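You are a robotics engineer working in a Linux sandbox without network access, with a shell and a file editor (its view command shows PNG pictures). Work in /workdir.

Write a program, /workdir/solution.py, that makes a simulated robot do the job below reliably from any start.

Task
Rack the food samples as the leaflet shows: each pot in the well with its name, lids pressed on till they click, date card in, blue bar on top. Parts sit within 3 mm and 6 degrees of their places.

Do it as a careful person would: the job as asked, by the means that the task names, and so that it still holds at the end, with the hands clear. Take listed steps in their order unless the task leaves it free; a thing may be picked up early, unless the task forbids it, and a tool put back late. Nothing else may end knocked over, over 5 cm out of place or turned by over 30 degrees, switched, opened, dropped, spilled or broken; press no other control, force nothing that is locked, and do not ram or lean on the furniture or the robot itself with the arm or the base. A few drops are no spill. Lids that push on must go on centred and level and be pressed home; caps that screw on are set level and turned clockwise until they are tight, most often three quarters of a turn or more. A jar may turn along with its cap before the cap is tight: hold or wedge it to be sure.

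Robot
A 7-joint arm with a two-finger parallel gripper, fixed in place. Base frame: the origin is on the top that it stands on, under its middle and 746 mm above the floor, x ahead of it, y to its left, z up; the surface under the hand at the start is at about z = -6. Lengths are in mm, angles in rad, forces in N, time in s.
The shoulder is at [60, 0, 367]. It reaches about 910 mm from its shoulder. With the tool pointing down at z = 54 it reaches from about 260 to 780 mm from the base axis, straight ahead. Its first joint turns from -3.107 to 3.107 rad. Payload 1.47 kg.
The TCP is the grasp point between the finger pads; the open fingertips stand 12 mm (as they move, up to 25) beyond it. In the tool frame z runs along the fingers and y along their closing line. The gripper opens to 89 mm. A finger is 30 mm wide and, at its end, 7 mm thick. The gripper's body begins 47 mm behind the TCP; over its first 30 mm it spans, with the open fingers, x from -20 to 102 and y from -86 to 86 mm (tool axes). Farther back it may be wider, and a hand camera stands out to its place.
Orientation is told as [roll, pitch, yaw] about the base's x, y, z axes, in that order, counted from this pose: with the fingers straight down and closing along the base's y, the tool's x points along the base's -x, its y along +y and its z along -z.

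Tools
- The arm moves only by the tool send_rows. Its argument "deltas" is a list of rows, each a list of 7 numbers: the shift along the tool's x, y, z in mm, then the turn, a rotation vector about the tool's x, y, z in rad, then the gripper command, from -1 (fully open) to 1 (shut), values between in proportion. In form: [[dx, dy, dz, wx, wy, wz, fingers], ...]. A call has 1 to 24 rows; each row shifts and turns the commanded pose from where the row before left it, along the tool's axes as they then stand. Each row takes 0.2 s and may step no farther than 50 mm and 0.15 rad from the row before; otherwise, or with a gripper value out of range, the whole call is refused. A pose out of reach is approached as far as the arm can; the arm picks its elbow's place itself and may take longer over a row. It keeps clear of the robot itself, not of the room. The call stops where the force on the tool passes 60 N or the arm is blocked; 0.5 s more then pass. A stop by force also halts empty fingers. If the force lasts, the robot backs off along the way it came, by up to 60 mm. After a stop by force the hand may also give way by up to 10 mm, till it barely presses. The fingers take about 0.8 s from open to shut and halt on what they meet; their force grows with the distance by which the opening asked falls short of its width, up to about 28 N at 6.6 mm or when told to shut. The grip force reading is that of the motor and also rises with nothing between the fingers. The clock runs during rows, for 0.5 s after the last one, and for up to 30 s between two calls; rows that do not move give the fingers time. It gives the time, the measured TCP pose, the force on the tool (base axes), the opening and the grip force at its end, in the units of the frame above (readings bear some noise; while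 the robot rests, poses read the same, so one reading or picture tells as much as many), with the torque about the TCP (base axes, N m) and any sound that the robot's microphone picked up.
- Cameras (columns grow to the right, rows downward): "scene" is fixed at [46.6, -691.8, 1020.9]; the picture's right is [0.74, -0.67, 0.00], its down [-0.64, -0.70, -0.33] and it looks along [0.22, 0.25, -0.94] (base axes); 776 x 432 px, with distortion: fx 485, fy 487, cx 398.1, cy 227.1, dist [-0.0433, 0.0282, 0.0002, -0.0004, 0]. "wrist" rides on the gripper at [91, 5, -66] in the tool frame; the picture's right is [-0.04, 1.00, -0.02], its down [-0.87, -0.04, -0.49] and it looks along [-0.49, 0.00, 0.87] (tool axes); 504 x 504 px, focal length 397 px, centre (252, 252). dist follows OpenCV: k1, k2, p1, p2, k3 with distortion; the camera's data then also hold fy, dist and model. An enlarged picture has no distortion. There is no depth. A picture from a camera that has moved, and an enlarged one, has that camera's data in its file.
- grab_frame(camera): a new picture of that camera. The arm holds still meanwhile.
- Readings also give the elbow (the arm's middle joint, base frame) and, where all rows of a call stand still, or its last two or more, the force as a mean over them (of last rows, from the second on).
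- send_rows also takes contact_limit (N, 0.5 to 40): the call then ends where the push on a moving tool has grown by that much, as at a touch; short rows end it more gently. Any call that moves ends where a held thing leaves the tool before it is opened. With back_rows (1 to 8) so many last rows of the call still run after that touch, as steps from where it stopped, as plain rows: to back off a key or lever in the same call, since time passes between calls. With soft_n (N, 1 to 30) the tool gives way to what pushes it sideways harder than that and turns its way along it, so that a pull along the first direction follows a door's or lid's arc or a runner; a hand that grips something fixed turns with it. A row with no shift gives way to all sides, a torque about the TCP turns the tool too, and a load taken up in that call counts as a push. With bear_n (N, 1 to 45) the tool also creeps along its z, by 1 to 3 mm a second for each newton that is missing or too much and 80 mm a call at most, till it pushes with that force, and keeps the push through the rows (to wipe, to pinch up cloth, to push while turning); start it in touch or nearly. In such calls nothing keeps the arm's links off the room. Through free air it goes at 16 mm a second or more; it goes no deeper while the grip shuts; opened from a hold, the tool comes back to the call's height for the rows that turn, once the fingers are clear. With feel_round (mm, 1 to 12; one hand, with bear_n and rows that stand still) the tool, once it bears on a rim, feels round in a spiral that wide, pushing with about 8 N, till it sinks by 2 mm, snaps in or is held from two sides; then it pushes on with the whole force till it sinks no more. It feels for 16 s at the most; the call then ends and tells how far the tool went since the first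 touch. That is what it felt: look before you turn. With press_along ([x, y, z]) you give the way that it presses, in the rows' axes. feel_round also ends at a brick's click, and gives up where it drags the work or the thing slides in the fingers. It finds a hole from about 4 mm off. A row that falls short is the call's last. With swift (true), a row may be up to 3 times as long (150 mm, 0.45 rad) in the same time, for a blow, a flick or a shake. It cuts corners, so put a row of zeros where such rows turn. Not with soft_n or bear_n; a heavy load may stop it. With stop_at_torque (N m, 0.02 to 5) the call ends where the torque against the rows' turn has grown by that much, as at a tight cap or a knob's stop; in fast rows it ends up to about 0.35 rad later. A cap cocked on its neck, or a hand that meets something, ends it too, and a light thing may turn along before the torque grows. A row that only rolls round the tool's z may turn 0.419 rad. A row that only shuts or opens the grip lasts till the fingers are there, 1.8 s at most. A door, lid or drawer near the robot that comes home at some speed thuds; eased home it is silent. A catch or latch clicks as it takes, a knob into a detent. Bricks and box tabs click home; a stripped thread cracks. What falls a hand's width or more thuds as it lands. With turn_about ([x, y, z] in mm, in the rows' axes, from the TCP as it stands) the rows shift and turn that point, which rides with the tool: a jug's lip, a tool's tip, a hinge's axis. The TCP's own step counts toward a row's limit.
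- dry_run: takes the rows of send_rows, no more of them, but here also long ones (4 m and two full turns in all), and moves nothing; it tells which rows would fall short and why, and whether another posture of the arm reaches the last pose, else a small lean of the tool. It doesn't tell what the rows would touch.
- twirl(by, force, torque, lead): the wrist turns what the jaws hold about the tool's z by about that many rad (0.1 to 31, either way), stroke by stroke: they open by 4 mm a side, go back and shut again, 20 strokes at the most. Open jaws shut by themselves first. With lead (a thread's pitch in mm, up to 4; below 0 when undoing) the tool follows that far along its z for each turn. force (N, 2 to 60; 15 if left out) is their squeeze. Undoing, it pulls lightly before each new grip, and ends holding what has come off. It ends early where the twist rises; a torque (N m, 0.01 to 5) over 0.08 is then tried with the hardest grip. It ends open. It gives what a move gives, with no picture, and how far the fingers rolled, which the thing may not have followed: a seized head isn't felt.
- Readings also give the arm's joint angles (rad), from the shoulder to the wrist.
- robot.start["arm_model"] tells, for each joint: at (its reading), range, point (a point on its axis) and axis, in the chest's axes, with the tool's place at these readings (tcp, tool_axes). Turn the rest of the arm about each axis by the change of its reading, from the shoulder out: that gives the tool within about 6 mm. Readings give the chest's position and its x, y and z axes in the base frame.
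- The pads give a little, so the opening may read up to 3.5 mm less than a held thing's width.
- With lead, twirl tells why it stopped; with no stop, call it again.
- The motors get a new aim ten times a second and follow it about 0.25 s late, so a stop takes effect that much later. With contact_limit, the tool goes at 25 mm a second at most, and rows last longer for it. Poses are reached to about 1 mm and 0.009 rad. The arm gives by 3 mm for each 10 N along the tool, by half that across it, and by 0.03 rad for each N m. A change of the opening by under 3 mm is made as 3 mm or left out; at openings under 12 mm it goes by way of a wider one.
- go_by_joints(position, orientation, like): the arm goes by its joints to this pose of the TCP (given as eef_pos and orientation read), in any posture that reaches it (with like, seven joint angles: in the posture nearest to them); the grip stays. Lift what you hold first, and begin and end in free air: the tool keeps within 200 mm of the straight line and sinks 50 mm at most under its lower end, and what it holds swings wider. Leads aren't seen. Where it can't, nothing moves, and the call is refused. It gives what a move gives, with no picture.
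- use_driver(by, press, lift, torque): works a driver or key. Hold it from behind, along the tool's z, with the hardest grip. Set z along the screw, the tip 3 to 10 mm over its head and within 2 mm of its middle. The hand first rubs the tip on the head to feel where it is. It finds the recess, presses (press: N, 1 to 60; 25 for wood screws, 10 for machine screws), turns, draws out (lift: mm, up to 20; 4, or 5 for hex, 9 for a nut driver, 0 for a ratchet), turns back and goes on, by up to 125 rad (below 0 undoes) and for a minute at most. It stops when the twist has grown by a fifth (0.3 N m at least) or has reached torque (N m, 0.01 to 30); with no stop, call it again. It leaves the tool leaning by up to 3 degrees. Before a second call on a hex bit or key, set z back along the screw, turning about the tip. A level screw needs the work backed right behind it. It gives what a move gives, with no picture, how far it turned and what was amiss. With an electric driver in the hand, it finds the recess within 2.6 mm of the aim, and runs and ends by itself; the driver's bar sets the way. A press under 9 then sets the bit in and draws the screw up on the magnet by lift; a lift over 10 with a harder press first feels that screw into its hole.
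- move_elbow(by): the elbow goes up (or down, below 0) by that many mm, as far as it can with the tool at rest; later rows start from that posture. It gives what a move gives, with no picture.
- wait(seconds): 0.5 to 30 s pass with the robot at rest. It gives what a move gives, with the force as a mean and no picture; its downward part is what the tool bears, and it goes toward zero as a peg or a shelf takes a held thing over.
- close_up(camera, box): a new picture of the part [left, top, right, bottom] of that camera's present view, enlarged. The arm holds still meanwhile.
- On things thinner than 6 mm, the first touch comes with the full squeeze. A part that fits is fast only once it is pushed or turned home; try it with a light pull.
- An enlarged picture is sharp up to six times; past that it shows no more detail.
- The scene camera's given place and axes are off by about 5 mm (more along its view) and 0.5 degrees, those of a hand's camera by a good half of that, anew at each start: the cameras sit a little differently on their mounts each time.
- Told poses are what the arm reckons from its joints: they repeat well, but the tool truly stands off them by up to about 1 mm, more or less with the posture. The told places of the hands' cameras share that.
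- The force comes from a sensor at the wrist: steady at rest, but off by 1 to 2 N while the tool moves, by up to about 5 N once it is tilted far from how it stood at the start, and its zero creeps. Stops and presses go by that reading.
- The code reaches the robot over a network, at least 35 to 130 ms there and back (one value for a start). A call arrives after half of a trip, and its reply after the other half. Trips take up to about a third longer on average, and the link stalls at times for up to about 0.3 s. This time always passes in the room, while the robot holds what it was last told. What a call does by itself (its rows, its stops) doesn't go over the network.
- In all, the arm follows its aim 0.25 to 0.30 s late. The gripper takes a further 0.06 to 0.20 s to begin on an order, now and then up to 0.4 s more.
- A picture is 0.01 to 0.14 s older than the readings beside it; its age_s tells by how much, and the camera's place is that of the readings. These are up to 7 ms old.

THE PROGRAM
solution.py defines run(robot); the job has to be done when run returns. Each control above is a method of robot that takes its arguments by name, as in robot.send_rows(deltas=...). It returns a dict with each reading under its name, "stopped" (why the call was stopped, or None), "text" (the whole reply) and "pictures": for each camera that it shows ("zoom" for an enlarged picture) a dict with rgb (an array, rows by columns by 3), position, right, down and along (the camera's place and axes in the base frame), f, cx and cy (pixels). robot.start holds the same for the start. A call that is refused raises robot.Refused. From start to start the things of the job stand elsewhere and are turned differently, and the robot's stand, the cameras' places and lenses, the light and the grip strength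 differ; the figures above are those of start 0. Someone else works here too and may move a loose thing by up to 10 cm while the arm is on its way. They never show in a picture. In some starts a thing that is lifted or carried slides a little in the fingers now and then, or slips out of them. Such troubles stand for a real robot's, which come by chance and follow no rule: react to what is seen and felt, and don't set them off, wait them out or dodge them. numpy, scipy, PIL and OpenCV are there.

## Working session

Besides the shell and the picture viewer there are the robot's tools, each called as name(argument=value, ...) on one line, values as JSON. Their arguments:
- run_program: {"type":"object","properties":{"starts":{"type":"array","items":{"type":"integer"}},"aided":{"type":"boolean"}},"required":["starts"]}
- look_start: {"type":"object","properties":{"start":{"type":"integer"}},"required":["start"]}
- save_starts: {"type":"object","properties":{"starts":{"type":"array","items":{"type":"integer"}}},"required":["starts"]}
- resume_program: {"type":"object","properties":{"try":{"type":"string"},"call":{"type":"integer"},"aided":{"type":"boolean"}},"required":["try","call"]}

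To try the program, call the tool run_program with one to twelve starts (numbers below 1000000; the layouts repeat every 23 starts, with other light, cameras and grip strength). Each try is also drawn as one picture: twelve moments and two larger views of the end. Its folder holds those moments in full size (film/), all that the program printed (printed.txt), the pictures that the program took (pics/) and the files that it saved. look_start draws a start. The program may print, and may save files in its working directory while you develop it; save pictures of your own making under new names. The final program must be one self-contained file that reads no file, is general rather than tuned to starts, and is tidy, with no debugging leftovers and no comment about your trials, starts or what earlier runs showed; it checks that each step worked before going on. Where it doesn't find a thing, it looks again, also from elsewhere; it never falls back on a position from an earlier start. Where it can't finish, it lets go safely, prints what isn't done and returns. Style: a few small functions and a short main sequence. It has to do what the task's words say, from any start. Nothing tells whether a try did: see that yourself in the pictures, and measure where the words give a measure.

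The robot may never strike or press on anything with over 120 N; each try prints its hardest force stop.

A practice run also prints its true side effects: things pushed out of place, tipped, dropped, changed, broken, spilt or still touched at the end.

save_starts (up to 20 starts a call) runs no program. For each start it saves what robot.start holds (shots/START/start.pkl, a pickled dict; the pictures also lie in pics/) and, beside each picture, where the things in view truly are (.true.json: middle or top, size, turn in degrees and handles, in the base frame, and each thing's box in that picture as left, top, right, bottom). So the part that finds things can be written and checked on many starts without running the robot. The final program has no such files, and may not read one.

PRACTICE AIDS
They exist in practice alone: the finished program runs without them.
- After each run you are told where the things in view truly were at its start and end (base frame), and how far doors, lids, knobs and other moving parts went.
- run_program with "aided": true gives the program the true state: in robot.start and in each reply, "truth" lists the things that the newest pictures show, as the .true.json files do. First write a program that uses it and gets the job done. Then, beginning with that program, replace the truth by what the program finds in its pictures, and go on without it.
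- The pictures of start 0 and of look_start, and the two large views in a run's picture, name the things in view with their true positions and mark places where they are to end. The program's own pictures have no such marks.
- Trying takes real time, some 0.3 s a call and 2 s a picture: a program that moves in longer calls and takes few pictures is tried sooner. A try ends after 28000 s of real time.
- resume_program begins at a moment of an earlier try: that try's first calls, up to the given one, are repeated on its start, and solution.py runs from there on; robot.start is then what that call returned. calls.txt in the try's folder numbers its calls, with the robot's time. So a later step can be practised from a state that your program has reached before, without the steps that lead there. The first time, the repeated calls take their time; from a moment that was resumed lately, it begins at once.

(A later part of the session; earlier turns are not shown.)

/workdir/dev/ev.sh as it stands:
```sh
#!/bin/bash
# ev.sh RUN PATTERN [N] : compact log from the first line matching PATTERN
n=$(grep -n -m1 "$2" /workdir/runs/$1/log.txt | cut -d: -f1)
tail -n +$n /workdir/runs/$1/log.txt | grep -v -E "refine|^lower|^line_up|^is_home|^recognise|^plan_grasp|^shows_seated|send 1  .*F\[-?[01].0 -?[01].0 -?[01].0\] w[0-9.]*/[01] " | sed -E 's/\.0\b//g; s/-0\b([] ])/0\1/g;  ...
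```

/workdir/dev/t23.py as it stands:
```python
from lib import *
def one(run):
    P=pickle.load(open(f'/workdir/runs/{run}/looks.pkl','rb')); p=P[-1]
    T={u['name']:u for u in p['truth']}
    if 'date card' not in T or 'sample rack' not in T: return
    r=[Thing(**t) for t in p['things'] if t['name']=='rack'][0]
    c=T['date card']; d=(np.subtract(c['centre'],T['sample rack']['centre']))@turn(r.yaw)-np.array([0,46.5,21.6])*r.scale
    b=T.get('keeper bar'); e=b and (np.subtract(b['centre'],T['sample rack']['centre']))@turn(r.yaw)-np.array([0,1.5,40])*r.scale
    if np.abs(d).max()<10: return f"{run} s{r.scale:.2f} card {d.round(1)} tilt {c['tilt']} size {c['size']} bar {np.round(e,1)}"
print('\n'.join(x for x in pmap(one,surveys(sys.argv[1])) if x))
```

```bash
cd /workdir/dev; cat src/d_find.py; cat mk.sh
```

```text
# ---------------------------------------------------------------- finding things

# What a thing shows from above: the outline of its top, and the turns to try it in.
TOPS = {
    "pot": (FOOD_EDGE, [0.0]),
    "lid": (circle(13.2 * UP, 24.3), [0.0]),
    "stand": (oblong([0, 0, 24], [40, 0, 0], [0, 22, 0], (20, 12)), np.arange(0, np.pi, 0.13)),
    "bar": (oblong([0, 0, 9], [0, 170, 0], [16, 0, 0], (30, 12)), np.arange(0, np.pi, 0.05)),
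    "rack": (PLATE_EDGES, np.arange(0, np.pi, 0.025)),
}
CARD_FACE = oblong([0, 0, 72], [22, 0, 0], [0, 0, 20], (6, 6))[0]
# The look of that top and its spread: hue, saturation, mottling, and brightness and redness against the table.
LOOKS = {
    "stew": ((24, 0.82, 0.45, -0.35, 0.15), (5, 0.12, 0.10, 0.25, 0.05)),
    "rice": ((43, 0.20, 0.12, 0.10, -0.07), (10, 0.07, 0.05, 0.25, 0.10)),
    "peas": ((95, 0.82, 0.35, -0.50, -0.15), (10, 0.18, 0.15, 0.35, 0.05)),
    "beetroot": ((-25, 0.78, 0.45, -0.55, 0.15), (12, 0.20, 0.25, 0.30, 0.05)),
    "custard": ((48, 0.90, 0.04, 0.38, 0.05), (5, 0.12, 0.05, 0.20, 0.15)),
    "lid": ((4, 0.90, 0.02, 0.33, 0.15), (8, 0.15, 0.06, 0.35, 0.05)),
    "stand": ((34, 0.72, 0.10, 0.00, 0.10), (9, 0.15, 0.40, 0.35, 0.15)),
    "bar": ((215, 0.88, 0.05, 0.25, -0.15), (8, 0.15, 0.20, 0.50, 0.05)),
    "rack": ((0, 0.05, 0.30, 0.00, -0.10), (999, 0.15, 0.50, 0.80, 0.15)),
}
# The hue and saturation that a round thing shows from the side.
SIDES = {"stew": (24, 0.32), "rice": (80, 0.06), "peas": (103, 0.41), "beetroot": (-18, 0.32), "custard": (50, 0.58),
         "lid": (4, 0.85)}
# What the score of a sighting and the match of the whole outline have to add up to.
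SURE = 1.15


def mean_over(image, seen, kernel):
    """The mean of the visible part under a kernel, and the share that is visible."""
    kernel, seen = np.float32(kernel) / np.sum(kernel), np.float32(seen)
    share = cv2.filter2D(seen, -1, kernel, borderType=cv2.BORDER_CONSTANT)
    total = cv2.filter2D(np.float32(image) * seen, -1, kernel, borderType=cv2.BORDER_CONSTANT)
    return total / np.maximum(share, 1e-3), share


def ring(inner, outer):
    line = np.arange(-(outer // PLAN_STEP), outer // PLAN_STEP + 1) * PLAN_STEP
    radius = np.hypot(*np.meshgrid(line, line))
    return (radius >= inner) & (radius <= outer)


def peaks(score, least):
    """Places of the local maxima, best first."""
    places = np.argwhere((score > least) & (score == ndimage.maximum_filter(score, 15)))
    return sorted(map(tuple, places), key=lambda place: -score[place])[:80]


def spot_rack(view):
    """Looks for five dark wells in a row, with the blue card holder behind them."""
    points, rgb, seen = view.plan(BLOCK_TOP - 6)
    light = np.log(rgb.min(-1) + 20)
    inside, share = mean_over(light, seen, ring(0, 15))
    hollow = (mean_over(light, seen, ring(23, 28))[0] - inside) * (share > 0.9)
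    best, rack = 0.25, None
    for first, last in combinations(peaks(hollow, 0.25), 2):
        span = points[last] - points[first]
        scale = np.linalg.norm(span) / (4 * WELL_PITCH)
        row = hollow[tuple(np.linspace(first, last, 9).round().astype(int).T)]
        score = min(row[::2].min(), row[::2].min() - row[1::2].max())
        if not 0.8 < scale < 1.2 or score < best:
            continue
        for yaw in np.arctan2(span[1], span[0]) + np.array([0, np.pi]):
            guess = Thing("rack", points[first] + span / 2 - BLOCK_TOP * scale * UP, yaw, scale)
            red, _, blue = view.colours(guess.at(SLOT_EDGES[0]))[0].mean(0)
            if blue > 1.5 * red:
                best, rack = score, guess
    return rack


def spot_leaflet(views, rack):
    """Tries the white sheet in all places behind the rack."""
    grid = np.mgrid[-300:301:15, 60:380:10, -0.5:0.51:0.06].reshape(3, -1).T
    feet, axes_ = rack.at(grid * [1, 1, 0]), turn(rack.yaw + grid[:, 2], 0.0, -LEAFLET_LEAN)
    inner, outer = (feet[:, None] + rack.scale * (LEAFLET_EDGES[0] + off * LEAFLET_EDGES[2]) @ axes_.swapaxes(1, 2)
                    for off in (-11, 11))
    score = np.zeros(len(grid))
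    for view in views:
        (paper, seen), (ground, seen_too) = view.colours(inner), view.colours(outer)
        score += np.sum((ramp(tones(ground)[1], 0.1, 0.25) - ramp(tones(paper)[1], 0.1, 0.25)) * (seen & seen_too), 1)
    best = np.argmax(score)
    leaflet = Thing("leaflet", feet[best], rack.yaw + grid[best, 2], rack.scale, roll=-LEAFLET_LEAN)
    return refine(leaflet, views, (10, 10, 0, 0.05, 0, 0.02), (12, 8, 4))[0]


def outline_scores(rgb, seen, outline, yaws):
    """How well a level outline fits the edges of a plan at each place, and in which turn."""
    light = np.log(rgb + 15)
    slope = np.sum((cv2.Sobel(light, -1, 1, 0) + 1j * cv2.Sobel(light, -1, 0, 1)) ** 2, -1)
    slope *= ndimage.binary_erosion(seen) / (np.abs(slope) + 0.15)
    half = int(np.linalg.norm(outline[0, :, :2], axis=1).max() / PLAN_STEP) + 1
    slope = np.pad(np.dstack([slope.real, slope.imag]).astype(np.float32), [(half, half), (half, half), (0, 0)])
    scores = []
    for yaw in yaws:
        points, _, outward = outline @ turn(yaw).T
        columns, rows = np.round(points[:, :2].T / PLAN_STEP).astype(int) + half
        kernel = np.zeros((2 * half + 1, 2 * half + 1, 2), np.float32)
        np.add.at(kernel, (rows, columns), way(2 * np.arctan2(outward[:, 1], outward[:, 0]))[:, :2] / len(rows))
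        scores.append(cv2.matchTemplate(slope, kernel, cv2.TM_CCORR))
    return np.max(scores, 0), np.take(yaws, np.argmax(scores, 0))


def unlikeness(view, thing):
    """How far the colours at a thing's place are from those that it should have."""
    points, _, outward = TOPS[thing.kind][0]
    inside = view.colours(thing.at(np.vstack([points - depth * outward for depth in (4, 7, 11)])))[0] + 1
    table = np.median(view.colours(thing.at(points + 14 * outward))[0], 0) + 1
    colour = inside.mean(0) if thing.kind == "pot" else np.median(inside, 0)
    hue, saturation, value = tones(colour)
    usual, spread = np.array(LOOKS[thing.name])
    redness = np.clip(np.log(colour[0] / colour[1] * table[1] / table[0]), -0.15, 0.15)
    off = [hue, saturation, inside.mean(1).std() / inside.mean(), np.log(value / table.max()), redness] - usual
    off[0] = (off[0] + 180) % 360 - 180
    paper = tones(np.median(view.colours(thing.at(CARD_FACE))[0], 0))[1] if thing.kind == "stand" else 0.0
    return np.sum((off / spread) ** 2) + (max(paper - 0.18, 0) / 0.05) ** 2


def upright_sightings(view, rack, kind):
    """Things of this kind that seem to stand on the table in this view: score, thing and the outline of its top."""
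    outline, yaws = TOPS[kind]
    top = rack.scale * outline[0, 0, 2]
    points, rgb, seen = view.plan(rack.foot[2] + top)
    scores, turns = outline_scores(rgb, seen, outline * rack.scale, yaws)
    for place, name in product(peaks(scores, 0.36), FOODS if kind == "pot" else [kind]):
        thing = Thing(name, points[place] - top * UP, nearest_turn(turns[place], rack.yaw), rack.scale)
        yield scores[place] - 0.03 * unlikeness(view, thing), thing, thing.at(outline[0])


def lying_sightings(view, rack, kind, earlier):
    """The same for round things that have fallen on their sides since some earlier views.

    The even colour of the food tells a pot's lower end; its clear upper end may not show at all.
    """
    radius, _, height = np.array(SOLIDS[kind][0][4:]) * [0.96, 1, 1]
    outline = oblong([0, 0, 0], [height / 2, 0, 0], [0, radius, 0], (int(height / 3), 10))
    points, rgb, seen = view.plan(rack.foot[2] + rack.scale * radius)
    scores, turns = outline_scores(rgb, seen, outline * rack.scale, np.arange(0, np.pi, 0.13))
    for place, name, flip, back in product(peaks(scores, 0.3), FOODS if kind == "pot" else [kind], (0, np.pi), (0.5, 0.25)):
        yaw = turns[place] + flip
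        thing = Thing(name, points[place] - back * rack.scale * height * way(yaw), yaw, rack.scale, QUARTER)
        angles = np.arctan2(*thing.local(view.eye)[1::-1]) + np.linspace(-0.7, 0.7, 9)
        bands = thing.at([circle(share * height * UP, radius, angles)[0] for share in (0.16, 0.34)])
        low, high = np.median(view.colours(bands)[0], 1)
        off = np.hypot(abs(tint(*tones(low)[:2]) - tint(*SIDES[name])) / 0.07, any_step(low, high) / 2)
        if off < 4 and has_changed(bands[0], low, earlier):
            yield scores[place] - 0.03 * off ** 2, thing, points[place] + outline[0] @ turn(yaw).T


def has_changed(points, colour, earlier):
    """Whether these points had another colour in all the earlier views that show them."""
    steps = [any_step(np.median(rgb, 0), colour) for rgb, seen in (view.colours(points) for view in earlier) if seen.all()]
    return min(steps, default=0) > 3


def sightings(view, rack, kind, others, earlier):
    """The likely sightings that are in plain sight and on no known thing, each with its score."""
    lying = lying_sightings(view, rack, kind, earlier) if earlier and kind in ROUND else []
    for score, thing, top in (*upright_sightings(view, rack, kind), *lying):
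        if (score > 0.28 and view.colours(top)[1].mean() > (0.7 if kind in ("bar", "rack") else 0.5)
                and all(other.distance(np.linspace(top.mean(0), view.eye, 80)).min() > 4 for other in others)):
            yield score, thing


def best_first(pair):
    return -pair[0]


def spot(views, rack, kind, others, expected=(), earlier=()):
    """The things of a kind in these views, surest first.

    others are known things, which may hide them; expected are more guesses to try, each with its score.
    """
    pairs = [*expected, *(pair for view in views for pair in sightings(view, rack, kind, others, earlier))]
    guesses, found, things = [], [], []
    for score, guess in sorted(pairs, key=best_first):
        if all(other.name != guess.name or np.linalg.norm(other.at(SLOT) - guess.at(SLOT)) > 8 for other in guesses):
            hiding = others + (rack.contents_at(guess) + [guess]) * (kind == "rack")
            thing, match = best_fit(guess, views, (8, 8, 0, 0.15 * guess.has_sides), (10, 6, 3, 1.5), hiding)
            thing.score = (round(float(score), 2), round(float(match), 2))  # DEV
            guesses.append(guess)
            found.append((score + match, thing))
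    for score, thing in sorted(found, key=best_first):
        if score > SURE and all(other.distance(thing.foot) > 10 for other in things):
            things.append(thing)
    return things


def is_hollow(view, lid):
    """Whether a lid shows its shaded inner wall, and so lies upside down."""
    inner, rim = (view.colours(lid.at(circle(13.2 * UP, radius)[0]))[0].sum(1) for radius in (18.5, 22.8))
    L("  -> hollow", _f(np.percentile(inner / rim, [10, 25, 50]), 2))  # DEV
    return np.percentile(inner / rim, 25) < 0.66


def white_of(view, rack):
    """The colour cast, from the rack's white block."""
    between = (WELLS[:-1] + WELLS[1:]) / 2 + np.array([[[0, y, 0]] for y in (-22, -15, 15, 22)])
    white = np.median(view.colours(rack.at(between))[0], (0, 1))
    return white / white.mean()


def read_strips(views, rack, white):
    """The food that each well is for, by the colour strip at its name."""
    view = min(views, key=lambda view: max(rack.local(view.eye)[1], -30) - 99 * view.colours(rack.at(STRIPS))[1].sum())
    points = STRIPS[:, None] + np.linspace(-20, 20, 9)[:, None] * [1, 0, 0]
    hue, saturation, _ = tones(np.median(view.colours(rack.at(points))[0], 1) / white)
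    usual = np.array([LOOKS[food][0] for food in FOODS])
    apart = tint(hue, saturation)[:, None] - tint(*usual.T[:2])
    return [FOODS[i] for i in linear_sum_assignment(np.abs(apart) ** 2)[1]]
#!/bin/sh
# mk.sh [final] : builds solution.py (with the debug wrapper unless "final")
cd /workdir/dev
if [ "$1" = final ]; then cat src/*.py | grep -v '# DEV$' > ../solution.py; else cat src/*.py dbg.py > ../solution.py; fi
python3 -m py_compile ../solution.py && wc -l ../solution.py
```

```bash
cd /workdir/dev; ./mk.sh && python3 smoke.py | tail -3
```

```text
1573 ../solution.py
smoke done
```

run_program(starts=[114,125,126,127,128,129,130,131,132,133,134,135], aided=true)

```text
start 114: the program ran to its end; ended at 797 s after 476 calls; force stops 0; side effects: none; picture: runs/039_start114/film.png
truly, at the start (base frame, mm): sample rack middle [558.0, -162.0, 38.0], turned -180.0 degrees; stew sample pot middle [828.0, 4.0, 20.0], turned -167.0 degrees; rice sample pot middle [609.0, -269.0, 20.0], turned 152.0 degrees; peas sample pot middle [721.0, 76.0, 20.0], turned -11.0 degrees; beetroot sample pot middle [830.0, -143.0, 20.0], turned -114.0 degrees; custard sample pot middle [848.0, -306.0, 20.0], turned 135.0 degrees; date card middle [443.0, -298.0, 53.0], turned -170.0 degrees; keeper bar middle [493.0, -24.0, 7.0], turned -164.0 degrees; pot lid middle [413.0, 56.0, -2.0], turned -111.0 degrees; pot lid middle [237.0, -387.0, -2.0], turned -95.0 degrees; pot lid middle [276.0, 52.0, -2.0], turned -32.0 degrees; pot lid middle [266.0, -142.0, -2.0], turned 6.0 degrees; pot lid middle [196.0, -147.0, -2.0], turned 166.0 degrees; card stand middle [443.0, -296.0, 3.0], turned -170.0 degrees; leaflet middle [557.0, -422.0, 132.0],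 turned -169.0 degrees
truly, at the end (base frame, mm): sample rack middle [559.0, -162.0, 38.0], turned -180.0 degrees; stew sample pot middle [681.0, -162.0, 32.0], turned -167.0 degrees; rice sample pot middle [619.0, -163.0, 32.0], turned 77.0 degrees; peas sample pot middle [557.0, -163.0, 32.0], turned -11.0 degrees; beetroot sample pot middle [496.0, -163.0, 32.0], turned -128.0 degrees; custard sample pot middle [436.0, -165.0, 32.0], turned -15.0 degrees; date card middle [559.0, -212.0, 61.0], turned 180.0 degrees; keeper bar middle [559.0, -163.0, 81.0], turned -180.0 degrees; pot lid middle [557.0, -163.0, 57.0], turned -125.0 degrees; pot lid middle [681.0, -162.0, 57.0], turned -18.0 degrees; pot lid middle [496.0, -163.0, 57.0], turned -15.0 degrees; pot lid middle [436.0, -165.0, 57.0], turned 71.0 degrees; pot lid middle [619.0, -163.0, 57.0], turned -166.0 degrees; leaflet middle [557.0, -422.0, 132.0], turned -169.0 degrees; card stand middle [395.0, -300.0, 3.0], turned -173.0 degrees

start 125: the program ran to its end; ended at 672 s after 436 calls; force stops 0; side effects: none; picture: runs/039_start125/film.png
truly, at the start (base frame, mm): sample rack middle [466.0, -204.0, 35.0], turned -49.0 degrees; stew sample pot middle [286.0, 156.0, 19.0], turned 114.0 degrees; rice sample pot middle [371.0, 6.0, 19.0], turned -39.0 degrees; peas sample pot middle [278.0, -342.0, 19.0], turned 35.0 degrees; beetroot sample pot middle [195.0, -83.0, 19.0], turned -177.0 degrees; custard sample pot middle [179.0, -282.0, 19.0], turned -48.0 degrees; date card middle [656.0, -199.0, 48.0], turned -67.0 degrees; keeper bar middle [343.0, -263.0, 8.0], turned -42.0 degrees; pot lid middle [658.0, -423.0, 0.0], turned -50.0 degrees; pot lid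 middle [361.0, -379.0, 0.0], turned 57.0 degrees; pot lid middle [584.0, -115.0, 0.0], turned 169.0 degrees; pot lid middle [506.0, -548.0, 0.0], turned 149.0 degrees; pot lid middle [632.0, -488.0, 0.0], turned 151.0 degrees
truly, at the end (base frame, mm): sample rack middle [467.0, -204.0, 35.0], turned -49.0 degrees; stew sample pot middle [397.0, -121.0, 30.0], turned 31.0 degrees; rice sample pot middle [433.0, -161.0, 30.0], turned -89.0 degrees; beetroot sample pot middle [503.0, -243.0, 30.0], turned 169.0 degrees; custard sample pot middle [540.0, -284.0, 30.0], turned -37.0 degrees; date card middle [498.0, -176.0, 55.0], turned -49.0 degrees; keeper bar middle [467.0, -202.0, 73.0], turned -49.0 degrees; pot lid middle [433.0, -161.0, 52.0], turned -69.0 degrees; pot lid middle [503.0, -243.0, 52.0], turned 113.0 degrees; pot lid middle [468.0, -203.0, 52.0], turned -136.0 degrees; pot lid middle [540.0, -284.0, 52.0], turned 144.0 degrees; pot lid middle [397.0, -121.0, 52.0], turned 180.0 degrees; card stand middle [654.0, -200.0, 5.0], turned -67.0 degrees; leaflet middle [618.0, 67.0, 117.0], turned -39.0 degrees

start 126: the program ran to its end; ended at 693 s after 453 calls; force stops 0; side effects: none; picture: runs/039_start126/film.png
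truly, at the start (base frame, mm): sample rack middle [448.0, 224.0, 38.0], turned 0.0 degrees; stew sample pot middle [231.0, 325.0, 21.0], turned 95.0 degrees; rice sample pot middle [218.0, 66.0, 21.0], turned 12.0 degrees; peas sample pot middle [76.0, 330.0, 21.0], turned 17.0 degrees; beetroot sample pot middle [112.0, 473.0, 21.0], turned -145.0 degrees; custard sample pot middle [345.0, 360.0, 21.0], turned 143.0 degrees; date card middle [495.0, 338.0, 54.0], turned 15.0 degrees; keeper bar middle [456.0, 115.0, 8.0], turned -5.0 degrees; pot lid middle [398.0, 13.0, -1.0], turned 139.0 degrees; pot lid middle [553.0, 1.0, -1.0], turned -138.0 degrees; pot lid middle [766.0, 54.0, -1.0], turned 124.0 degrees; pot lid middle [714.0, 248.0, -1.0], turned 158.0 degrees; pot lid middle [697.0, 78.0, -1.0], turned -124.0 degrees
truly, at the end (base frame, mm): sample rack middle [448.0, 224.0, 38.0], turned 0.0 degrees; stew sample pot middle [327.0, 226.0, 33.0], turned 34.0 degrees; rice sample pot middle [387.0, 225.0, 33.0], turned -35.0 degrees; peas sample pot middle [447.0, 225.0, 33.0], turned -75.0 degrees; beetroot sample pot middle [507.0, 225.0, 33.0], turned 124.0 degrees; custard sample pot middle [568.0, 225.0, 33.0], turned 111.0 degrees; date card middle [448.0, 273.0, 61.0], turned 0.0 degrees; keeper bar middle [449.0, 226.0, 81.0], turned 0.0 degrees; pot lid middle [387.0, 225.0, 58.0], turned 139.0 degrees; pot lid middle [507.0, 225.0, 58.0], turned -140.0 degrees; pot lid middle [327.0, 226.0, 58.0], turned 124.0 degrees; pot lid middle [447.0, 225.0, 58.0], turned 142.0 degrees; pot lid middle [568.0, 225.0, 58.0], turned -125.0 degrees; card stand middle [495.0, 335.0, 5.0], turned 15.0 degrees; leaflet middle [453.0, 511.0, 130.0], turned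 -8.0 degrees

start 127: the program ran to its end; ended at 627 s after 404 calls; force stops 0; side effects: none; picture: runs/039_start127/film.png
truly, at the start (base frame, mm): sample rack middle [294.0, 318.0, 41.0], turned -1.0 degrees; rice sample pot middle [198.0, 451.0, 25.0], turned 133.0 degrees; peas sample pot middle [89.0, 424.0, 25.0], turned 167.0 degrees; beetroot sample pot middle [302.0, 77.0, 25.0], turned 88.0 degrees; custard sample pot middle [-66.0, 367.0, 25.0], turned -116.0 degrees; date card middle [358.0, 517.0, 54.0], turned 14.0 degrees; keeper bar middle [255.0, 193.0, 14.0], turned 14.0 degrees; pot lid middle [586.0, 272.0, 6.0], turned 141.0 degrees; pot lid middle [694.0, 245.0, 6.0], turned -151.0 degrees; pot lid middle [600.0, 187.0, 6.0], turned -68.0 degrees; pot lid middle [662.0, 357.0, 6.0], turned -161.0 degrees; pot lid middle [496.0, 540.0, 6.0], turned -41.0 degrees; card stand middle [357.0, 520.0, 11.0], turned 14.0 degrees; leaflet middle [210.0, 645.0, 123.0], turned 4.0 degrees
truly, at the end (base frame, mm): sample rack middle [295.0, 315.0, 41.0], turned 1.0 degrees; date card middle [295.0, 359.0, 61.0], turned 0.0 degrees; keeper bar middle [295.0, 316.0, 79.0], turned 1.0 degrees; pot lid middle [294.0, 316.0, 58.0], turned 82.0 degrees; pot lid middle [189.0, 314.0, 58.0], turned -168.0 degrees; pot lid middle [402.0, 317.0, 58.0], turned -77.0 degrees; pot lid middle [348.0, 316.0, 58.0], turned 169.0 degrees; pot lid middle [240.0, 315.0, 58.0], turned -85.0 degrees; card stand middle [329.0, 511.0, 11.0], turned 2.0 degrees

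start 128: the program ran to its end; ended at 645 s after 425 calls; force stops 0; side effects: none; picture: runs/039_start128/film.png
truly, at the start (base frame, mm): sample rack middle [481.0, 11.0, 39.0], turned -51.0 degrees; stew sample pot middle [408.0, 307.0, 21.0], turned -55.0 degrees; rice sample pot middle [185.0, 322.0, 21.0], turned 177.0 degrees; peas sample pot middle [305.0, 201.0, 21.0], turned -57.0 degrees; beetroot sample pot middle [194.0, 146.0, 21.0], turned 23.0 degrees; custard sample pot middle [248.0, 3.0, 21.0], turned -26.0 degrees; date card middle [696.0, 35.0, 54.0], turned -35.0 degrees; keeper bar middle [349.0, -165.0, 8.0], turned -21.0 degrees; pot lid middle [797.0, -209.0, -1.0], turned -131.0 degrees; pot lid middle [515.0, -304.0, -1.0], turned -117.0 degrees; pot lid middle [558.0, 123.0, -1.0], turned -99.0 degrees; pot lid middle [659.0, -149.0, -1.0], turned 43.0 degrees; pot lid middle [846.0, -60.0, -1.0], turned -22.0 degrees; leaflet middle [739.0, 226.0, 133.0], turned -36.0 degrees; card stand middle [695.0, 33.0, 4.0], turned -35.0 degrees
truly, at the end (base frame, mm): sample rack middle [481.0, 11.0, 39.0], turned -51.0 degrees; date card middle [520.0, 41.0, 62.0], turned -51.0 degrees; keeper bar middle [483.0, 11.0, 82.0], turned -51.0 degrees; pot lid middle [445.0, 60.0, 58.0], turned -167.0 degrees; pot lid middle [562.0, -84.0, 58.0], turned -123.0 degrees; pot lid middle [407.0, 107.0, 58.0], turned -149.0 degrees; pot lid middle [521.0, -35.0, 58.0], turned 22.0 degrees; pot lid middle [483.0, 13.0, 58.0], turned -88.0 degrees; card stand middle [695.0, 33.0, 4.0], turned -35.0 degrees; leaflet middle [739.0, 226.0, 133.0], turned -36.0 degrees

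start 129: the program ran to its end; ended at 606 s after 403 calls; force stops 0; side effects: none; picture: runs/039_start129/film.png
truly, at the start (base frame, mm): sample rack middle [293.0, -312.0, 38.0], turned -89.0 degrees; stew sample pot middle [438.0, -221.0, 22.0], turned 104.0 degrees; rice sample pot middle [518.0, 15.0, 22.0], turned -86.0 degrees; peas sample pot middle [277.0, 141.0, 22.0], turned -96.0 degrees; beetroot sample pot middle [101.0, -150.0, 22.0], turned 148.0 degrees; custard sample pot middle [411.0, -19.0, 22.0], turned -134.0 degrees; date card middle [412.0, -468.0, 52.0], turned -107.0 degrees; keeper bar middle [193.0, -298.0, 10.0], turned -86.0 degrees; pot lid middle [93.0, -479.0, 1.0], turned 28.0 degrees; pot lid middle [268.0, -543.0, 1.0], turned 180.0 degrees; pot lid middle [141.0, -636.0, 1.0], turned -73.0 degrees; pot lid middle [260.0, -686.0, 1.0], turned 55.0 degrees; pot lid middle [443.0, -565.0, 1.0], turned -75.0 degrees
truly, at the end (base frame, mm): sample rack middle [293.0, -313.0, 38.0], turned -89.0 degrees; stew sample pot middle [292.0, -200.0, 33.0], turned 105.0 degrees; rice sample pot middle [293.0, -255.0, 33.0], turned -174.0 degrees; peas sample pot middle [294.0, -312.0, 33.0], turned 144.0 degrees; beetroot sample pot middle [295.0, -368.0, 33.0], turned 146.0 degrees; custard sample pot middle [297.0, -424.0, 33.0], turned 138.0 degrees; date card middle [338.0, -312.0, 59.0], turned -89.0 degrees; keeper bar middle [294.0, -313.0, 78.0], turned -89.0 degrees; pot lid middle [293.0, -255.0, 56.0], turned 28.0 degrees; pot lid middle [292.0, -200.0, 56.0], turned 166.0 degrees; pot lid middle [295.0, -368.0, 56.0], turned -72.0 degrees; pot lid middle [294.0, -312.0, 56.0], turned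 40.0 degrees; pot lid middle [297.0, -424.0, 56.0], turned -74.0 degrees; leaflet middle [566.0, -320.0, 124.0], turned -96.0 degrees; card stand middle [409.0, -467.0, 6.0], turned -107.0 degrees

start 130: the program ran to its end; ended at 662 s after 431 calls; force stops 0; side effects: none; picture: runs/039_start130/film.png
truly, at the start (base frame, mm): sample rack middle [516.0, 282.0, 41.0], turned -121.0 degrees; stew sample pot middle [295.0, 287.0, 25.0], turned 45.0 degrees; rice sample pot middle [636.0, 247.0, 25.0], turned -176.0 degrees; peas sample pot middle [314.0, 460.0, 25.0], turned 96.0 degrees; beetroot sample pot middle [807.0, 401.0, 25.0], turned -8.0 degrees; custard sample pot middle [691.0, 503.0, 25.0], turned 134.0 degrees; date card middle [541.0, 64.0, 56.0], turned -103.0 degrees; keeper bar middle [411.0, 291.0, 13.0], turned -119.0 degrees; pot lid middle [320.0, 93.0, 4.0], turned -50.0 degrees; pot lid middle [331.0, -41.0, 4.0], turned 26.0 degrees; pot lid middle [429.0, -102.0, 4.0], turned -49.0 degrees; pot lid middle [184.0, 269.0, 4.0], turned 0.0 degrees; pot lid middle [402.0, 35.0, 4.0], turned -43.0 degrees; card stand middle [544.0, 63.0, 10.0], turned -103.0 degrees; leaflet middle [719.0, 59.0, 128.0], turned -120.0 degrees
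truly, at the end (base frame, mm): sample rack middle [516.0, 282.0, 41.0], turned -121.0 degrees; stew sample pot middle [576.0, 378.0, 36.0], turned 61.0 degrees; rice sample pot middle [546.0, 329.0, 36.0], turned -146.0 degrees; peas sample pot middle [517.0, 280.0, 36.0], turned 100.0 degrees; custard sample pot middle [459.0, 182.0, 36.0], turned 148.0 degrees; date card middle [554.0, 258.0, 63.0], turned -121.0 degrees; keeper bar middle [518.0, 282.0, 82.0], turned -121.0 degrees; pot lid middle [459.0, 182.0, 60.0], turned -51.0 degrees; pot lid middle [487.0, 232.0, 60.0], turned 101.0 degrees; pot lid middle [546.0, 329.0, 60.0], turned 24.0 degrees; pot lid middle [576.0, 378.0, 60.0], turned -1.0 degrees; pot lid middle [517.0, 280.0, 60.0], turned 15.0 degrees; card stand middle [544.0, 63.0, 10.0], turned -103.0 degrees; leaflet middle [719.0, 59.0, 128.0], turned -120.0 degrees

start 131: the program ran to its end; ended at 644 s after 430 calls; force stops 0; side effects: none; picture: runs/039_start131/film.png
truly, at the start (base frame, mm): sample rack middle [335.0, 397.0, 41.0], turned 16.0 degrees; stew sample pot middle [368.0, 157.0, 23.0], turned 149.0 degrees; rice sample pot middle [66.0, 255.0, 23.0], turned 6.0 degrees; peas sample pot middle [379.0, 238.0, 23.0], turned -148.0 degrees; beetroot sample pot middle [236.0, 498.0, 23.0], turned 115.0 degrees; custard sample pot middle [-8.0, 452.0, 23.0], turned 125.0 degrees; date card middle [494.0, 569.0, 56.0], turned 14.0 degrees; keeper bar middle [375.0, 294.0, 10.0], turned 12.0 degrees; pot lid middle [521.0, 192.0, 0.0], turned -34.0 degrees; pot lid middle [611.0, 280.0, 0.0], turned 77.0 degrees; pot lid middle [318.0, 536.0, 0.0], turned -156.0 degrees; pot lid middle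 [681.0, 499.0, 0.0], turned 4.0 degrees; pot lid middle [731.0, 417.0, 0.0], turned -150.0 degrees
truly, at the end (base frame, mm): sample rack middle [335.0, 397.0, 41.0], turned 16.0 degrees; stew sample pot middle [215.0, 364.0, 35.0], turned 120.0 degrees; rice sample pot middle [274.0, 380.0, 35.0], turned -67.0 degrees; peas sample pot middle [334.0, 398.0, 35.0], turned 153.0 degrees; beetroot sample pot middle [393.0, 415.0, 35.0], turned 72.0 degrees; custard sample pot middle [454.0, 432.0, 35.0], turned 35.0 degrees; date card middle [320.0, 445.0, 64.0], turned 16.0 degrees; keeper bar middle [334.0, 399.0, 85.0], turned 16.0 degrees; pot lid middle [334.0, 398.0, 61.0], turned -48.0 degrees; pot lid middle [274.0, 380.0, 61.0], turned 78.0 degrees; pot lid middle [393.0, 415.0, 61.0], turned 69.0 degrees; pot lid middle [215.0, 364.0, 61.0], turned 35.0 degrees; pot lid middle [454.0, 432.0, 61.0], turned -135.0 degrees; leaflet middle [277.0, 694.0, 136.0], turned 14.0 degrees; card stand middle [495.0, 566.0, 6.0], turned 14.0 degrees

start 132: the program ran to its end; ended at 623 s after 422 calls; force stops 0; side effects: none; picture: runs/039_start132/film.png
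truly, at the start (base frame, mm): sample rack middle [468.0, 57.0, 32.0], turned -34.0 degrees; stew sample pot middle [88.0, 273.0, 17.0], turned -129.0 degrees; rice sample pot middle [196.0, -69.0, 17.0], turned -2.0 degrees; peas sample pot middle [266.0, 36.0, 17.0], turned -57.0 degrees; beetroot sample pot middle [240.0, 228.0, 17.0], turned -84.0 degrees; custard sample pot middle [347.0, 301.0, 17.0], turned 122.0 degrees; date card middle [580.0, 200.0, 46.0], turned -49.0 degrees; keeper bar middle [425.0, -83.0, 5.0], turned -34.0 degrees; pot lid middle [681.0, -253.0, -3.0], turned 164.0 degrees; pot lid middle [793.0, -194.0, -3.0], turned -61.0 degrees; pot lid middle [661.0, -53.0, -3.0], turned 119.0 degrees; pot lid middle [741.0, 94.0, -3.0], turned -141.0 degrees; pot lid middle [709.0, -130.0, -3.0], turned 155.0 degrees; card stand middle [582.0, 202.0, 2.0], turned -49.0 degrees
truly, at the end (base frame, mm): sample rack middle [469.0, 57.0, 32.0], turned -34.0 degrees; stew sample pot middle [378.0, 118.0, 27.0], turned 107.0 degrees; rice sample pot middle [423.0, 88.0, 27.0], turned -2.0 degrees; peas sample pot middle [469.0, 58.0, 27.0], turned -166.0 degrees; beetroot sample pot middle [514.0, 28.0, 27.0], turned -163.0 degrees; custard sample pot middle [559.0, -3.0, 27.0], turned 44.0 degrees; date card middle [492.0, 93.0, 53.0], turned -34.0 degrees; keeper bar middle [469.0, 58.0, 71.0], turned -34.0 degrees; pot lid middle [559.0, -3.0, 50.0], turned 145.0 degrees; pot lid middle [514.0, 28.0, 50.0], turned -79.0 degrees; pot lid middle [378.0, 118.0, 50.0], turned 101.0 degrees; pot lid middle [423.0, 88.0, 50.0], turned 170.0 degrees; pot lid middle [469.0, 58.0, 50.0], turned 136.0 degrees; card stand middle [582.0, 202.0,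 1.0], turned -49.0 degrees

start 133: the program ran to its end; ended at 667 s after 436 calls; force stops 0; side effects: none; picture: runs/039_start133/film.png
truly, at the start (base frame, mm): sample rack middle [359.0, 291.0, 45.0], turned -98.0 degrees; stew sample pot middle [159.0, 392.0, 27.0], turned -52.0 degrees; rice sample pot middle [223.0, 503.0, 27.0], turned 63.0 degrees; peas sample pot middle [390.0, 725.0, 27.0], turned 124.0 degrees; beetroot sample pot middle [540.0, 485.0, 27.0], turned -12.0 degrees; custard sample pot middle [429.0, 562.0, 27.0], turned 179.0 degrees; date card middle [443.0, 100.0, 60.0], turned -110.0 degrees; keeper bar middle [241.0, 212.0, 14.0], turned -101.0 degrees; pot lid middle [159.0, 6.0, 5.0], turned -97.0 degrees; pot lid middle [324.0, -93.0, 5.0], turned -140.0 degrees; pot lid middle [474.0, 282.0, 5.0], turned 39.0 degrees; pot lid middle [338.0, 62.0, 5.0], turned -152.0 degrees; pot lid middle [128.0, 325.0, 5.0], turned -130.0 degrees; card stand middle [446.0, 99.0, 11.0], turned -110.0 degrees; leaflet middle [661.0, 285.0, 138.0], turned -101.0 degrees
truly, at the end (base frame, mm): sample rack middle [359.0, 291.0, 45.0], turned -98.0 degrees; stew sample pot middle [376.0, 412.0, 39.0], turned -44.0 degrees; rice sample pot middle [368.0, 353.0, 39.0], turned 68.0 degrees; peas sample pot middle [362.0, 291.0, 39.0], turned 146.0 degrees; beetroot sample pot middle [353.0, 231.0, 39.0], turned 9.0 degrees; custard sample pot middle [345.0, 169.0, 39.0], turned -159.0 degrees; date card middle [409.0, 283.0, 68.0], turned -98.0 degrees; keeper bar middle [360.0, 290.0, 88.0], turned -98.0 degrees; pot lid middle [345.0, 169.0, 64.0], turned 10.0 degrees; pot lid middle [362.0, 291.0, 64.0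], turned -43.0 degrees; pot lid middle [368.0, 353.0, 64.0], turned 135.0 degrees; pot lid middle [353.0, 231.0, 64.0], turned 4.0 degrees; pot lid middle [376.0, 412.0, 64.0], turned -121.0 degrees; card stand middle [446.0, 99.0, 11.0], turned -110.0 degrees; leaflet middle [661.0, 285.0, 138.0], turned -101.0 degrees

start 134: the program ran to its end; ended at 737 s after 465 calls; force stops 0; side effects: none; picture: runs/039_start134/film.png
truly, at the start (base frame, mm): sample rack middle [400.0, -133.0, 39.0], turned -47.0 degrees; stew sample pot middle [272.0, 211.0, 21.0], turned 149.0 degrees; rice sample pot middle [192.0, -309.0, 21.0], turned -8.0 degrees; peas sample pot middle [167.0, -197.0, 21.0], turned -99.0 degrees; beetroot sample pot middle [494.0, -19.0, 21.0], turned -52.0 degrees; custard sample pot middle [199.0, 31.0, 21.0], turned 47.0 degrees; date card middle [570.0, -151.0, 54.0], turned -32.0 degrees; keeper bar middle [323.0, -249.0, 8.0], turned -43.0 degrees; pot lid middle [682.0, -421.0, -1.0], turned 138.0 degrees; pot lid middle [263.0, -429.0, -1.0], turned -115.0 degrees; pot lid middle [742.0, -285.0, -1.0], turned -139.0 degrees; pot lid middle [370.0, -436.0, -1.0], turned -108.0 degrees; pot lid middle [592.0, -329.0, -1.0], turned 158.0 degrees; leaflet middle [656.0, 18.0, 133.0], turned -49.0 degrees; card stand middle [572.0, -149.0, 4.0], turned -32.0 degrees
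truly, at the end (base frame, mm): sample rack middle [400.0, -133.0, 39.0], turned -47.0 degrees; stew sample pot middle [315.0, -41.0, 33.0], turned 58.0 degrees; date card middle [435.0, -99.0, 62.0], turned -47.0 degrees; keeper bar middle [401.0, -133.0, 82.0], turned -47.0 degrees; pot lid middle [443.0, -176.0, 58.0], turned 121.0 degrees; pot lid middle [315.0, -41.0, 58.0], turned -101.0 degrees; pot lid middle [484.0, -222.0, 58.0], turned -124.0 degrees; pot lid middle [357.0, -86.0, 58.0], turned -94.0 degrees; pot lid middle [400.0, -132.0, 58.0], turned 143.0 degrees; card stand middle [572.0, -149.0, 4.0], turned -32.0 degrees; leaflet middle [656.0, 18.0, 133.0], turned -49.0 degrees

start 135: the program ran to its end; ended at 680 s after 429 calls; force stops 0; side effects: none; picture: runs/039_start135/film.png
truly, at the start (base frame, mm): sample rack middle [440.0, -38.0, 44.0], turned -48.0 degrees; stew sample pot middle [178.0, 163.0, 27.0], turned 178.0 degrees; rice sample pot middle [192.0, 66.0, 27.0], turned -108.0 degrees; peas sample pot middle [262.0, 282.0, 27.0], turned -81.0 degrees; beetroot sample pot middle [313.0, 160.0, 27.0], turned -123.0 degrees; date card middle [614.0, -65.0, 60.0], turned -51.0 degrees; keeper bar middle [314.0, -136.0, 13.0], turned 144.0 degrees; pot lid middle [472.0, -330.0, 4.0], turned -164.0 degrees; pot lid middle [806.0, -164.0, 4.0], turned 50.0 degrees; pot lid middle [418.0, -409.0, 4.0], turned -118.0 degrees; pot lid middle [657.0, -353.0, 4.0], turned -152.0 degrees; pot lid middle [683.0, -241.0, 4.0], turned -27.0 degrees; card stand middle [616.0, -63.0, 10.0], turned -51.0 degrees
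truly, at the end (base frame, mm): sample rack middle [440.0, -38.0, 44.0], turned -48.0 degrees; stew sample pot middle [358.0, 57.0, 39.0], turned 146.0 degrees; rice sample pot middle [398.0, 10.0, 39.0], turned 86.0 degrees; peas sample pot middle [440.0, -36.0, 39.0], turned -167.0 degrees; beetroot sample pot middle [482.0, -82.0, 39.0], turned 129.0 degrees; custard sample pot middle [524.0, -127.0, 39.0], turned 59.0 degrees; date card middle [475.0, -5.0, 67.0], turned -47.0 degrees; keeper bar middle [441.0, -37.0, 88.0], turned 132.0 degrees; pot lid middle [398.0, 10.0, 64.0], turned -152.0 degrees; pot lid middle [482.0, -82.0, 64.0], turned 113.0 degrees; pot lid middle [440.0, -36.0, 64.0], turned -122.0 degrees; pot lid middle [358.0, 57.0, 64.0], turned -169.0 degrees; pot lid middle [524.0, -127.0, 64.0], turned -60.0 degrees; card stand middle [616.0, -63.0, 10.0], turned -51.0 degrees; leaflet middle [683.0, 151.0, 138.0], turned -52.0 degrees
```

```bash
cd /workdir/dev; python3 brief.py '039_*' | cut -c1-330; python3 t23.py '039_*'; grep -h "moved card stand" ../runs/039_start114/log.txt ../runs/039_start127/log.txt
```

```text
039_start114 pot:d0.9,m0.76,u6 lid:d1.5,m0.95 card:d0.3,m0.89 bar:d0.6,m0.85 | re | re | re | lid 8.5 | re | lid 5.0 | lid -3.0 | re | lid -3.5
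039_start125 pot:d1.0,m0.76,u6 lid:d1.7,m0.00 card:d0.3,m1.00 bar:d0.6,m0.82 | re | re | #172 lower the lid has slipped out | #172 set_down the lid has slipped out | search lid | lid 7.6 | re | #336 take the hand did not arrive (stopped in row 4: the held thing left the too | search lid
039_start126 pot:d0.6,m0.80,u5 lid:d1.6,m0.00 card:d0.9,m0.78 bar:d0.6,m0.87 | re | search lid | lid 9.2
039_start127 pot:d1.4,m0.66,u6 lid:d2.1,m0.91 card:d1.1,m0.98 bar:d0.3,m0.79 | stew 4.0 | stew 3.9 | feel | peas 15.2 | lid 8.6 | lid 7.5 | feel | lid 8.5 | lid 9.2
039_start128 pot:d1.2,m0.78,u6 lid:d1.8,m0.93 card:d1.1,m0.95 bar:d0.9,m0.81 | re | re | re | re | lid 8.3
039_start129 pot:d2.0,m0.72,u8 lid:d0.9,m0.91 card:d1.4,m0.95 bar:d0.8,m0.89 | re | lid 7.7 | lid 7.8
039_start130 pot:d1.1,m0.63,u39 lid:d0.9,m0.92 card:d1.0,m0.97 bar:d0.3,m0.70 | re | #116 take the hand did not arrive (stopped in row 5: the held thing left the too | search beetroot | re | re
039_start131 pot:d1.8,m0.63,u5 lid:d1.3,m0.93 card:d0.7,m1.00 bar:d0.8,m0.79 | re | re
039_start132 pot:d0.9,m0.75,u5 lid:d0.8,m1.00 card:d1.0,m0.93 bar:d0.4,m0.88 | re | re | re
039_start133 pot:d0.9,m0.65,u84 lid:d1.3,m0.84 card:d1.4,m0.81 bar:d0.2,m0.82 | re | search peas | re | search peas | re | lid 4.9 | re
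039_start134 pot:d1.3,m0.70,u6 lid:d2.0,m0.93 card:d1.3,m0.97 bar:d2.0,m0.87 | re | re | lid 8.4 | re | re | lid 8.6
039_start135 pot:d1.3,m0.63,u5 lid:d2.7,m0.86 card:d0.2,m0.98 bar:d0.8,m0.79 | re | re | lid 10.5 | lid 9.5 | lid 8.6 | feel | re | lid 10.3 | lid 9.7 | feel
039_start114 s1.06 card [0.2 0.6 0. ] tilt 0 size [60.0, 3.0, 117.0] bar [ 0.  -0.6  0.5]
039_start125 s0.93 card [-0.9 -1.6 -0.1] tilt 2 size [52.0, 3.0, 103.0] bar [-1.5 -0.1  0.7]
039_start126 s1.04 card [-0.1  0.7  0.5] tilt 0 size [58.0, 3.0, 114.0] bar [1.  0.4 1.4]
039_start127 s0.93 card [ 0.5  0.6 -0.2] tilt 0 size [52.0, 3.0, 102.0] bar [ 0.  -0.4  0.7]
039_start128 s1.07 card [ 1.5 -0.4 -0. ] tilt 0 size [60.0, 3.0, 117.0] bar [ 1.3 -0.1  0.4]
039_start129 s0.97 card [-0.3 -0.3 -0. ] tilt 1 size [54.0, 3.0, 107.0] bar [ 0.  -0.5  1. ]
039_start130 s0.99 card [ 1.2 -0.9  0.7] tilt 1 size [55.0, 3.0, 108.0] bar [-1.   0.2  1.6]
039_start131 s1.08 card [-0.9  0.  -0.3] tilt 0 size [60.0, 3.0, 118.0] bar [-0.4  0.6  0.8]
039_start132 s0.94 card [-0.6 -1.1  0.6] tilt 1 size [53.0, 3.0, 104.0] bar [-0.6 -0.6  1.3]
039_start133 s1.06 card [1.1 1.3 0.1] tilt 0 size [59.0, 3.0, 117.0] bar [ 0.9 -0.5  0.6]
039_start134 s1.07 card [-0.8 -1.1 -0.2] tilt 0 size [60.0, 3.0, 117.0] bar [ 0.7 -0.9  0.1]
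039_start135 s1.08 card [-0.6 -1.9 -0.2] tilt 2 size [60.0, 3.0, 117.0] bar [-0.1 -0.2  1. ]
      moved card stand [443.0, -296.0, 3.0] [395.0, -300.0, 3.0] tilt 0
      moved card stand [357.0, 520.0, 11.0] [329.0, 511.0, 11.0] tilt 0
```

```bash
cd /workdir/dev; for r in 114 127; do grep -B7 -A2 "moved card stand" ../runs/039_start$r/log.txt | cut -c1-130; echo; done; ./ev.sh 039_start127 "^bring stew" 75 | grep -v -E "^look|^reach|^take|^is_home|^insert|in place|stretch" | head -48
```

```text
  -> [301.48 -297.4 46.42 -2.09 0.0] stretch 316 spin -1.2 
    #174 send 18  t313 [299.5 -439.7 345.4] [0.0 0.0 2.07] F[0.0 1.0 -0.0] w66.4/0 q[-0.6 0.8 -1.0 1.1 -2.5 -1.5 2.7]  
    #175 go_b 0  t318 [381.9 -395.7 344.7] [0.0 0.0 2.25] F[-0.0 0.0 -0.0] w66.4/0 q[-0.9 0.1 -0.0 1.8 0.0 1.2 -0.0]  
    #176 send 11  t321 [301.6 -297.4 116.7] [0.0 -0.0 1.04] F[-0.0 0.0 -0.0] w66.4/0 q[-0.8 0.2 -0.1 2.6 0.1 0.4 1.2]  
    #177 send 1  t322 [301.6 -297.6 116.8] [0.0 -0.0 1.05] F[-0.0 0.0 -1.0] w66.4/0 q[-0.8 0.2 -0.1 2.6 0.1 0.4 1.2]  
      moved custard sample pot [848.0, -306.0, 20.0] [301.0, -297.0, 20.0] tilt 0
      moved date card [443.0, -298.0, 53.0] [394.0, -304.0, 53.0] tilt 5
      moved card stand [443.0, -296.0, 3.0] [395.0, -300.0, 3.0] tilt 0
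    look 35 #178
recognise custard

    #201 send 4  t330 [496.3 540.4 45.2] [0.0 0.0 -2.36] F[0.0 -0.0 -0.0] w45.1/22 q[0.9 1.2 0.0 1.0 -0.0 1.0 0.1]  
insert
    #202 send 24  t335 [241.0 315.5 114.4] [-0.0 -0.0 -3.14] F[-0.0 -0.0 -0.0] w45.1/21 q[1.3 0.1 -0.2 2.6 0.1 0.4 1.0]  
    #203 send 1  t336 [241.3 316.0 103.7] [0.0 -0.0 -3.13] F[-1.0 -1.0 -0.0] w45.1/22 q[1.3 0.2 -0.2 2.6 0.1 0.3 1.0]  
line_up
    #204 send 1  t337 [241.1 316.1 103.8] [-0.0 -0.0 -3.13] F[-1.0 -1.0 0.0] w45.1/22 q[1.3 0.2 -0.2 2.6 0.1 0.3 1.0]  
      moved date card [358.0, 517.0, 54.0] [329.0, 508.0, 54.0] tilt 4
      moved card stand [357.0, 520.0, 11.0] [329.0, 511.0, 11.0] tilt 0
    look 43 #205
      refine rack d [0.2 0.4 0.0] m 0.80 err[0.9 -0.5 -1.4] tilt 0.0/0.0 true 0 dyaw -0.5

bring stew
approach stew stew
#43 go_b 0  [-5.8 505.5 344.2] [0 0 -1.44] F[0 0 0] w60.7/0  
#44 send 11  [-9.6 272.1 120.4] [0 0 -1.56] F[0 0 0] w60.7/0  
-> err[-0.6 0 -0.7] tilt 0/0 true 0
#48 send 13 cl8 [-8.9 272.9 50.6] [0 0 -1.57] F[0 0 0] w60.7/0  
#51 send 1  [-9 273.1 50.6] [0 0 -1.57] F[0 -1 0] w38.5/18  
#52 send 5  [-9 273 85.5] [0 0 -1.57] F[-1 0 -1] w38.5/16  
#53 send 24  [185.5 320.6 124.6] [0 0 3.13] F[-1 0 -1] w38.5/16  
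#54 send 1  [185.4 320.9 114.9] [0 0 3.13] F[0 0 0] w38.5/15  
#55 send 1  [185.3 320.8 115] [0 0 3.13] F[0 0 0] w38.5/16  
moved stew sample pot [-8, 273, 25] [185, 320, 86] tilt 0
-> load stew [0 0 -52.4] err[0.2 0.8 2.7] tilt 0.2/0 true 0
#57 send 1  [186.4 320.7 114.8] [0 0 3.13] F[0 0 -1] w38.5/16  
#58 send 24 cl4 [186.7 321 64.9] [0 0 3.13] F[0 0 0] w38.5/15  TOUCH 22
-> above 4
#59 send 1  [186.7 321 64.9] [0 0 3.13] F[0 0 0] w38.5/15  
moved stew sample pot [185, 320, 86] [186, 321, 36] tilt 0
-> home False 4
#61 send 3 cl10 [186.3 321.1 64.8] [0 0 3.13] F[0 0 0] w38.5/16  TOUCH 3
-> above 3.9
#62 send 1  [186.2 320.9 64.8] [0 0 3.13] F[0 0 0] w38.5/16  
-> home False 3.9
#64 send 3 {'bear_n': 6, 'feel_round': 4} [190.1 314.3 64.3] [0 0 3.08] F[-1 1 6] w38.5/15  
-> home True 3.4
release
#66 send 5  [189.5 312.9 132.4] [0 0 3.08] F[0 0 -1] w51.7/0  
moved sample rack [294, 318, 41] [295, 315, 41] tilt 0
moved stew sample pot [186, 321, 36] [189, 314, 36] tilt 0
-> seated stew [0.8 -1.1] 0.66 3
bring rice
approach rice rice
#71 send 13  [199.1 450.7 120.3] [0 -0.01 -1.84] F[0 -1 0] w61.6/0  
-> err[-0.7 -0.1 -0.7] tilt 0/0 true 0
#75 send 13 cl8 [196.9 450.6 50.5] [0 0 -1.84] F[0 -1 1] w61.6/0  
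#78 send 1  [197.1 450.3 50.6] [0 0 -1.84] F[0 -1 0] w38.5/19  
#79 send 5  [197.4 451.1 85.5] [0 0 -1.84] F[0 -1 -1] w38.5/19  
#80 send 21  [241.2 314.6 114.8] [0 0 -3.14] F[0 -1 -1] w38.5/18  
#81 send 1  [241.2 314.6 114.8] [0 0 -3.14] F[0 -1 -1] w38.5/19  
moved rice sample pot [198, 451, 25] [243, 314, 90] tilt 1
-> load rice [0 0 -52.4] err[-1.8 0.6 -1.5] tilt 0/0 true 1
#83 send 1  [241.6 315.8 114.5] [0 0 -3.14] F[0 -1 0] w38.5/18  
#84 send 24 cl4 [241.3 316.2 60.8] [0 0 -3.14] F[0 -1 0] w38.5/19  TOUCH 23
-> above -0.1
-> home True -0.1
release
#86 send 5  [241.6 315.9 131] [0 0 -3.14] F[-1 -1 0] w50.8/0  
moved rice sample pot [243, 314, 90] [243, 316, 36] tilt 0
```

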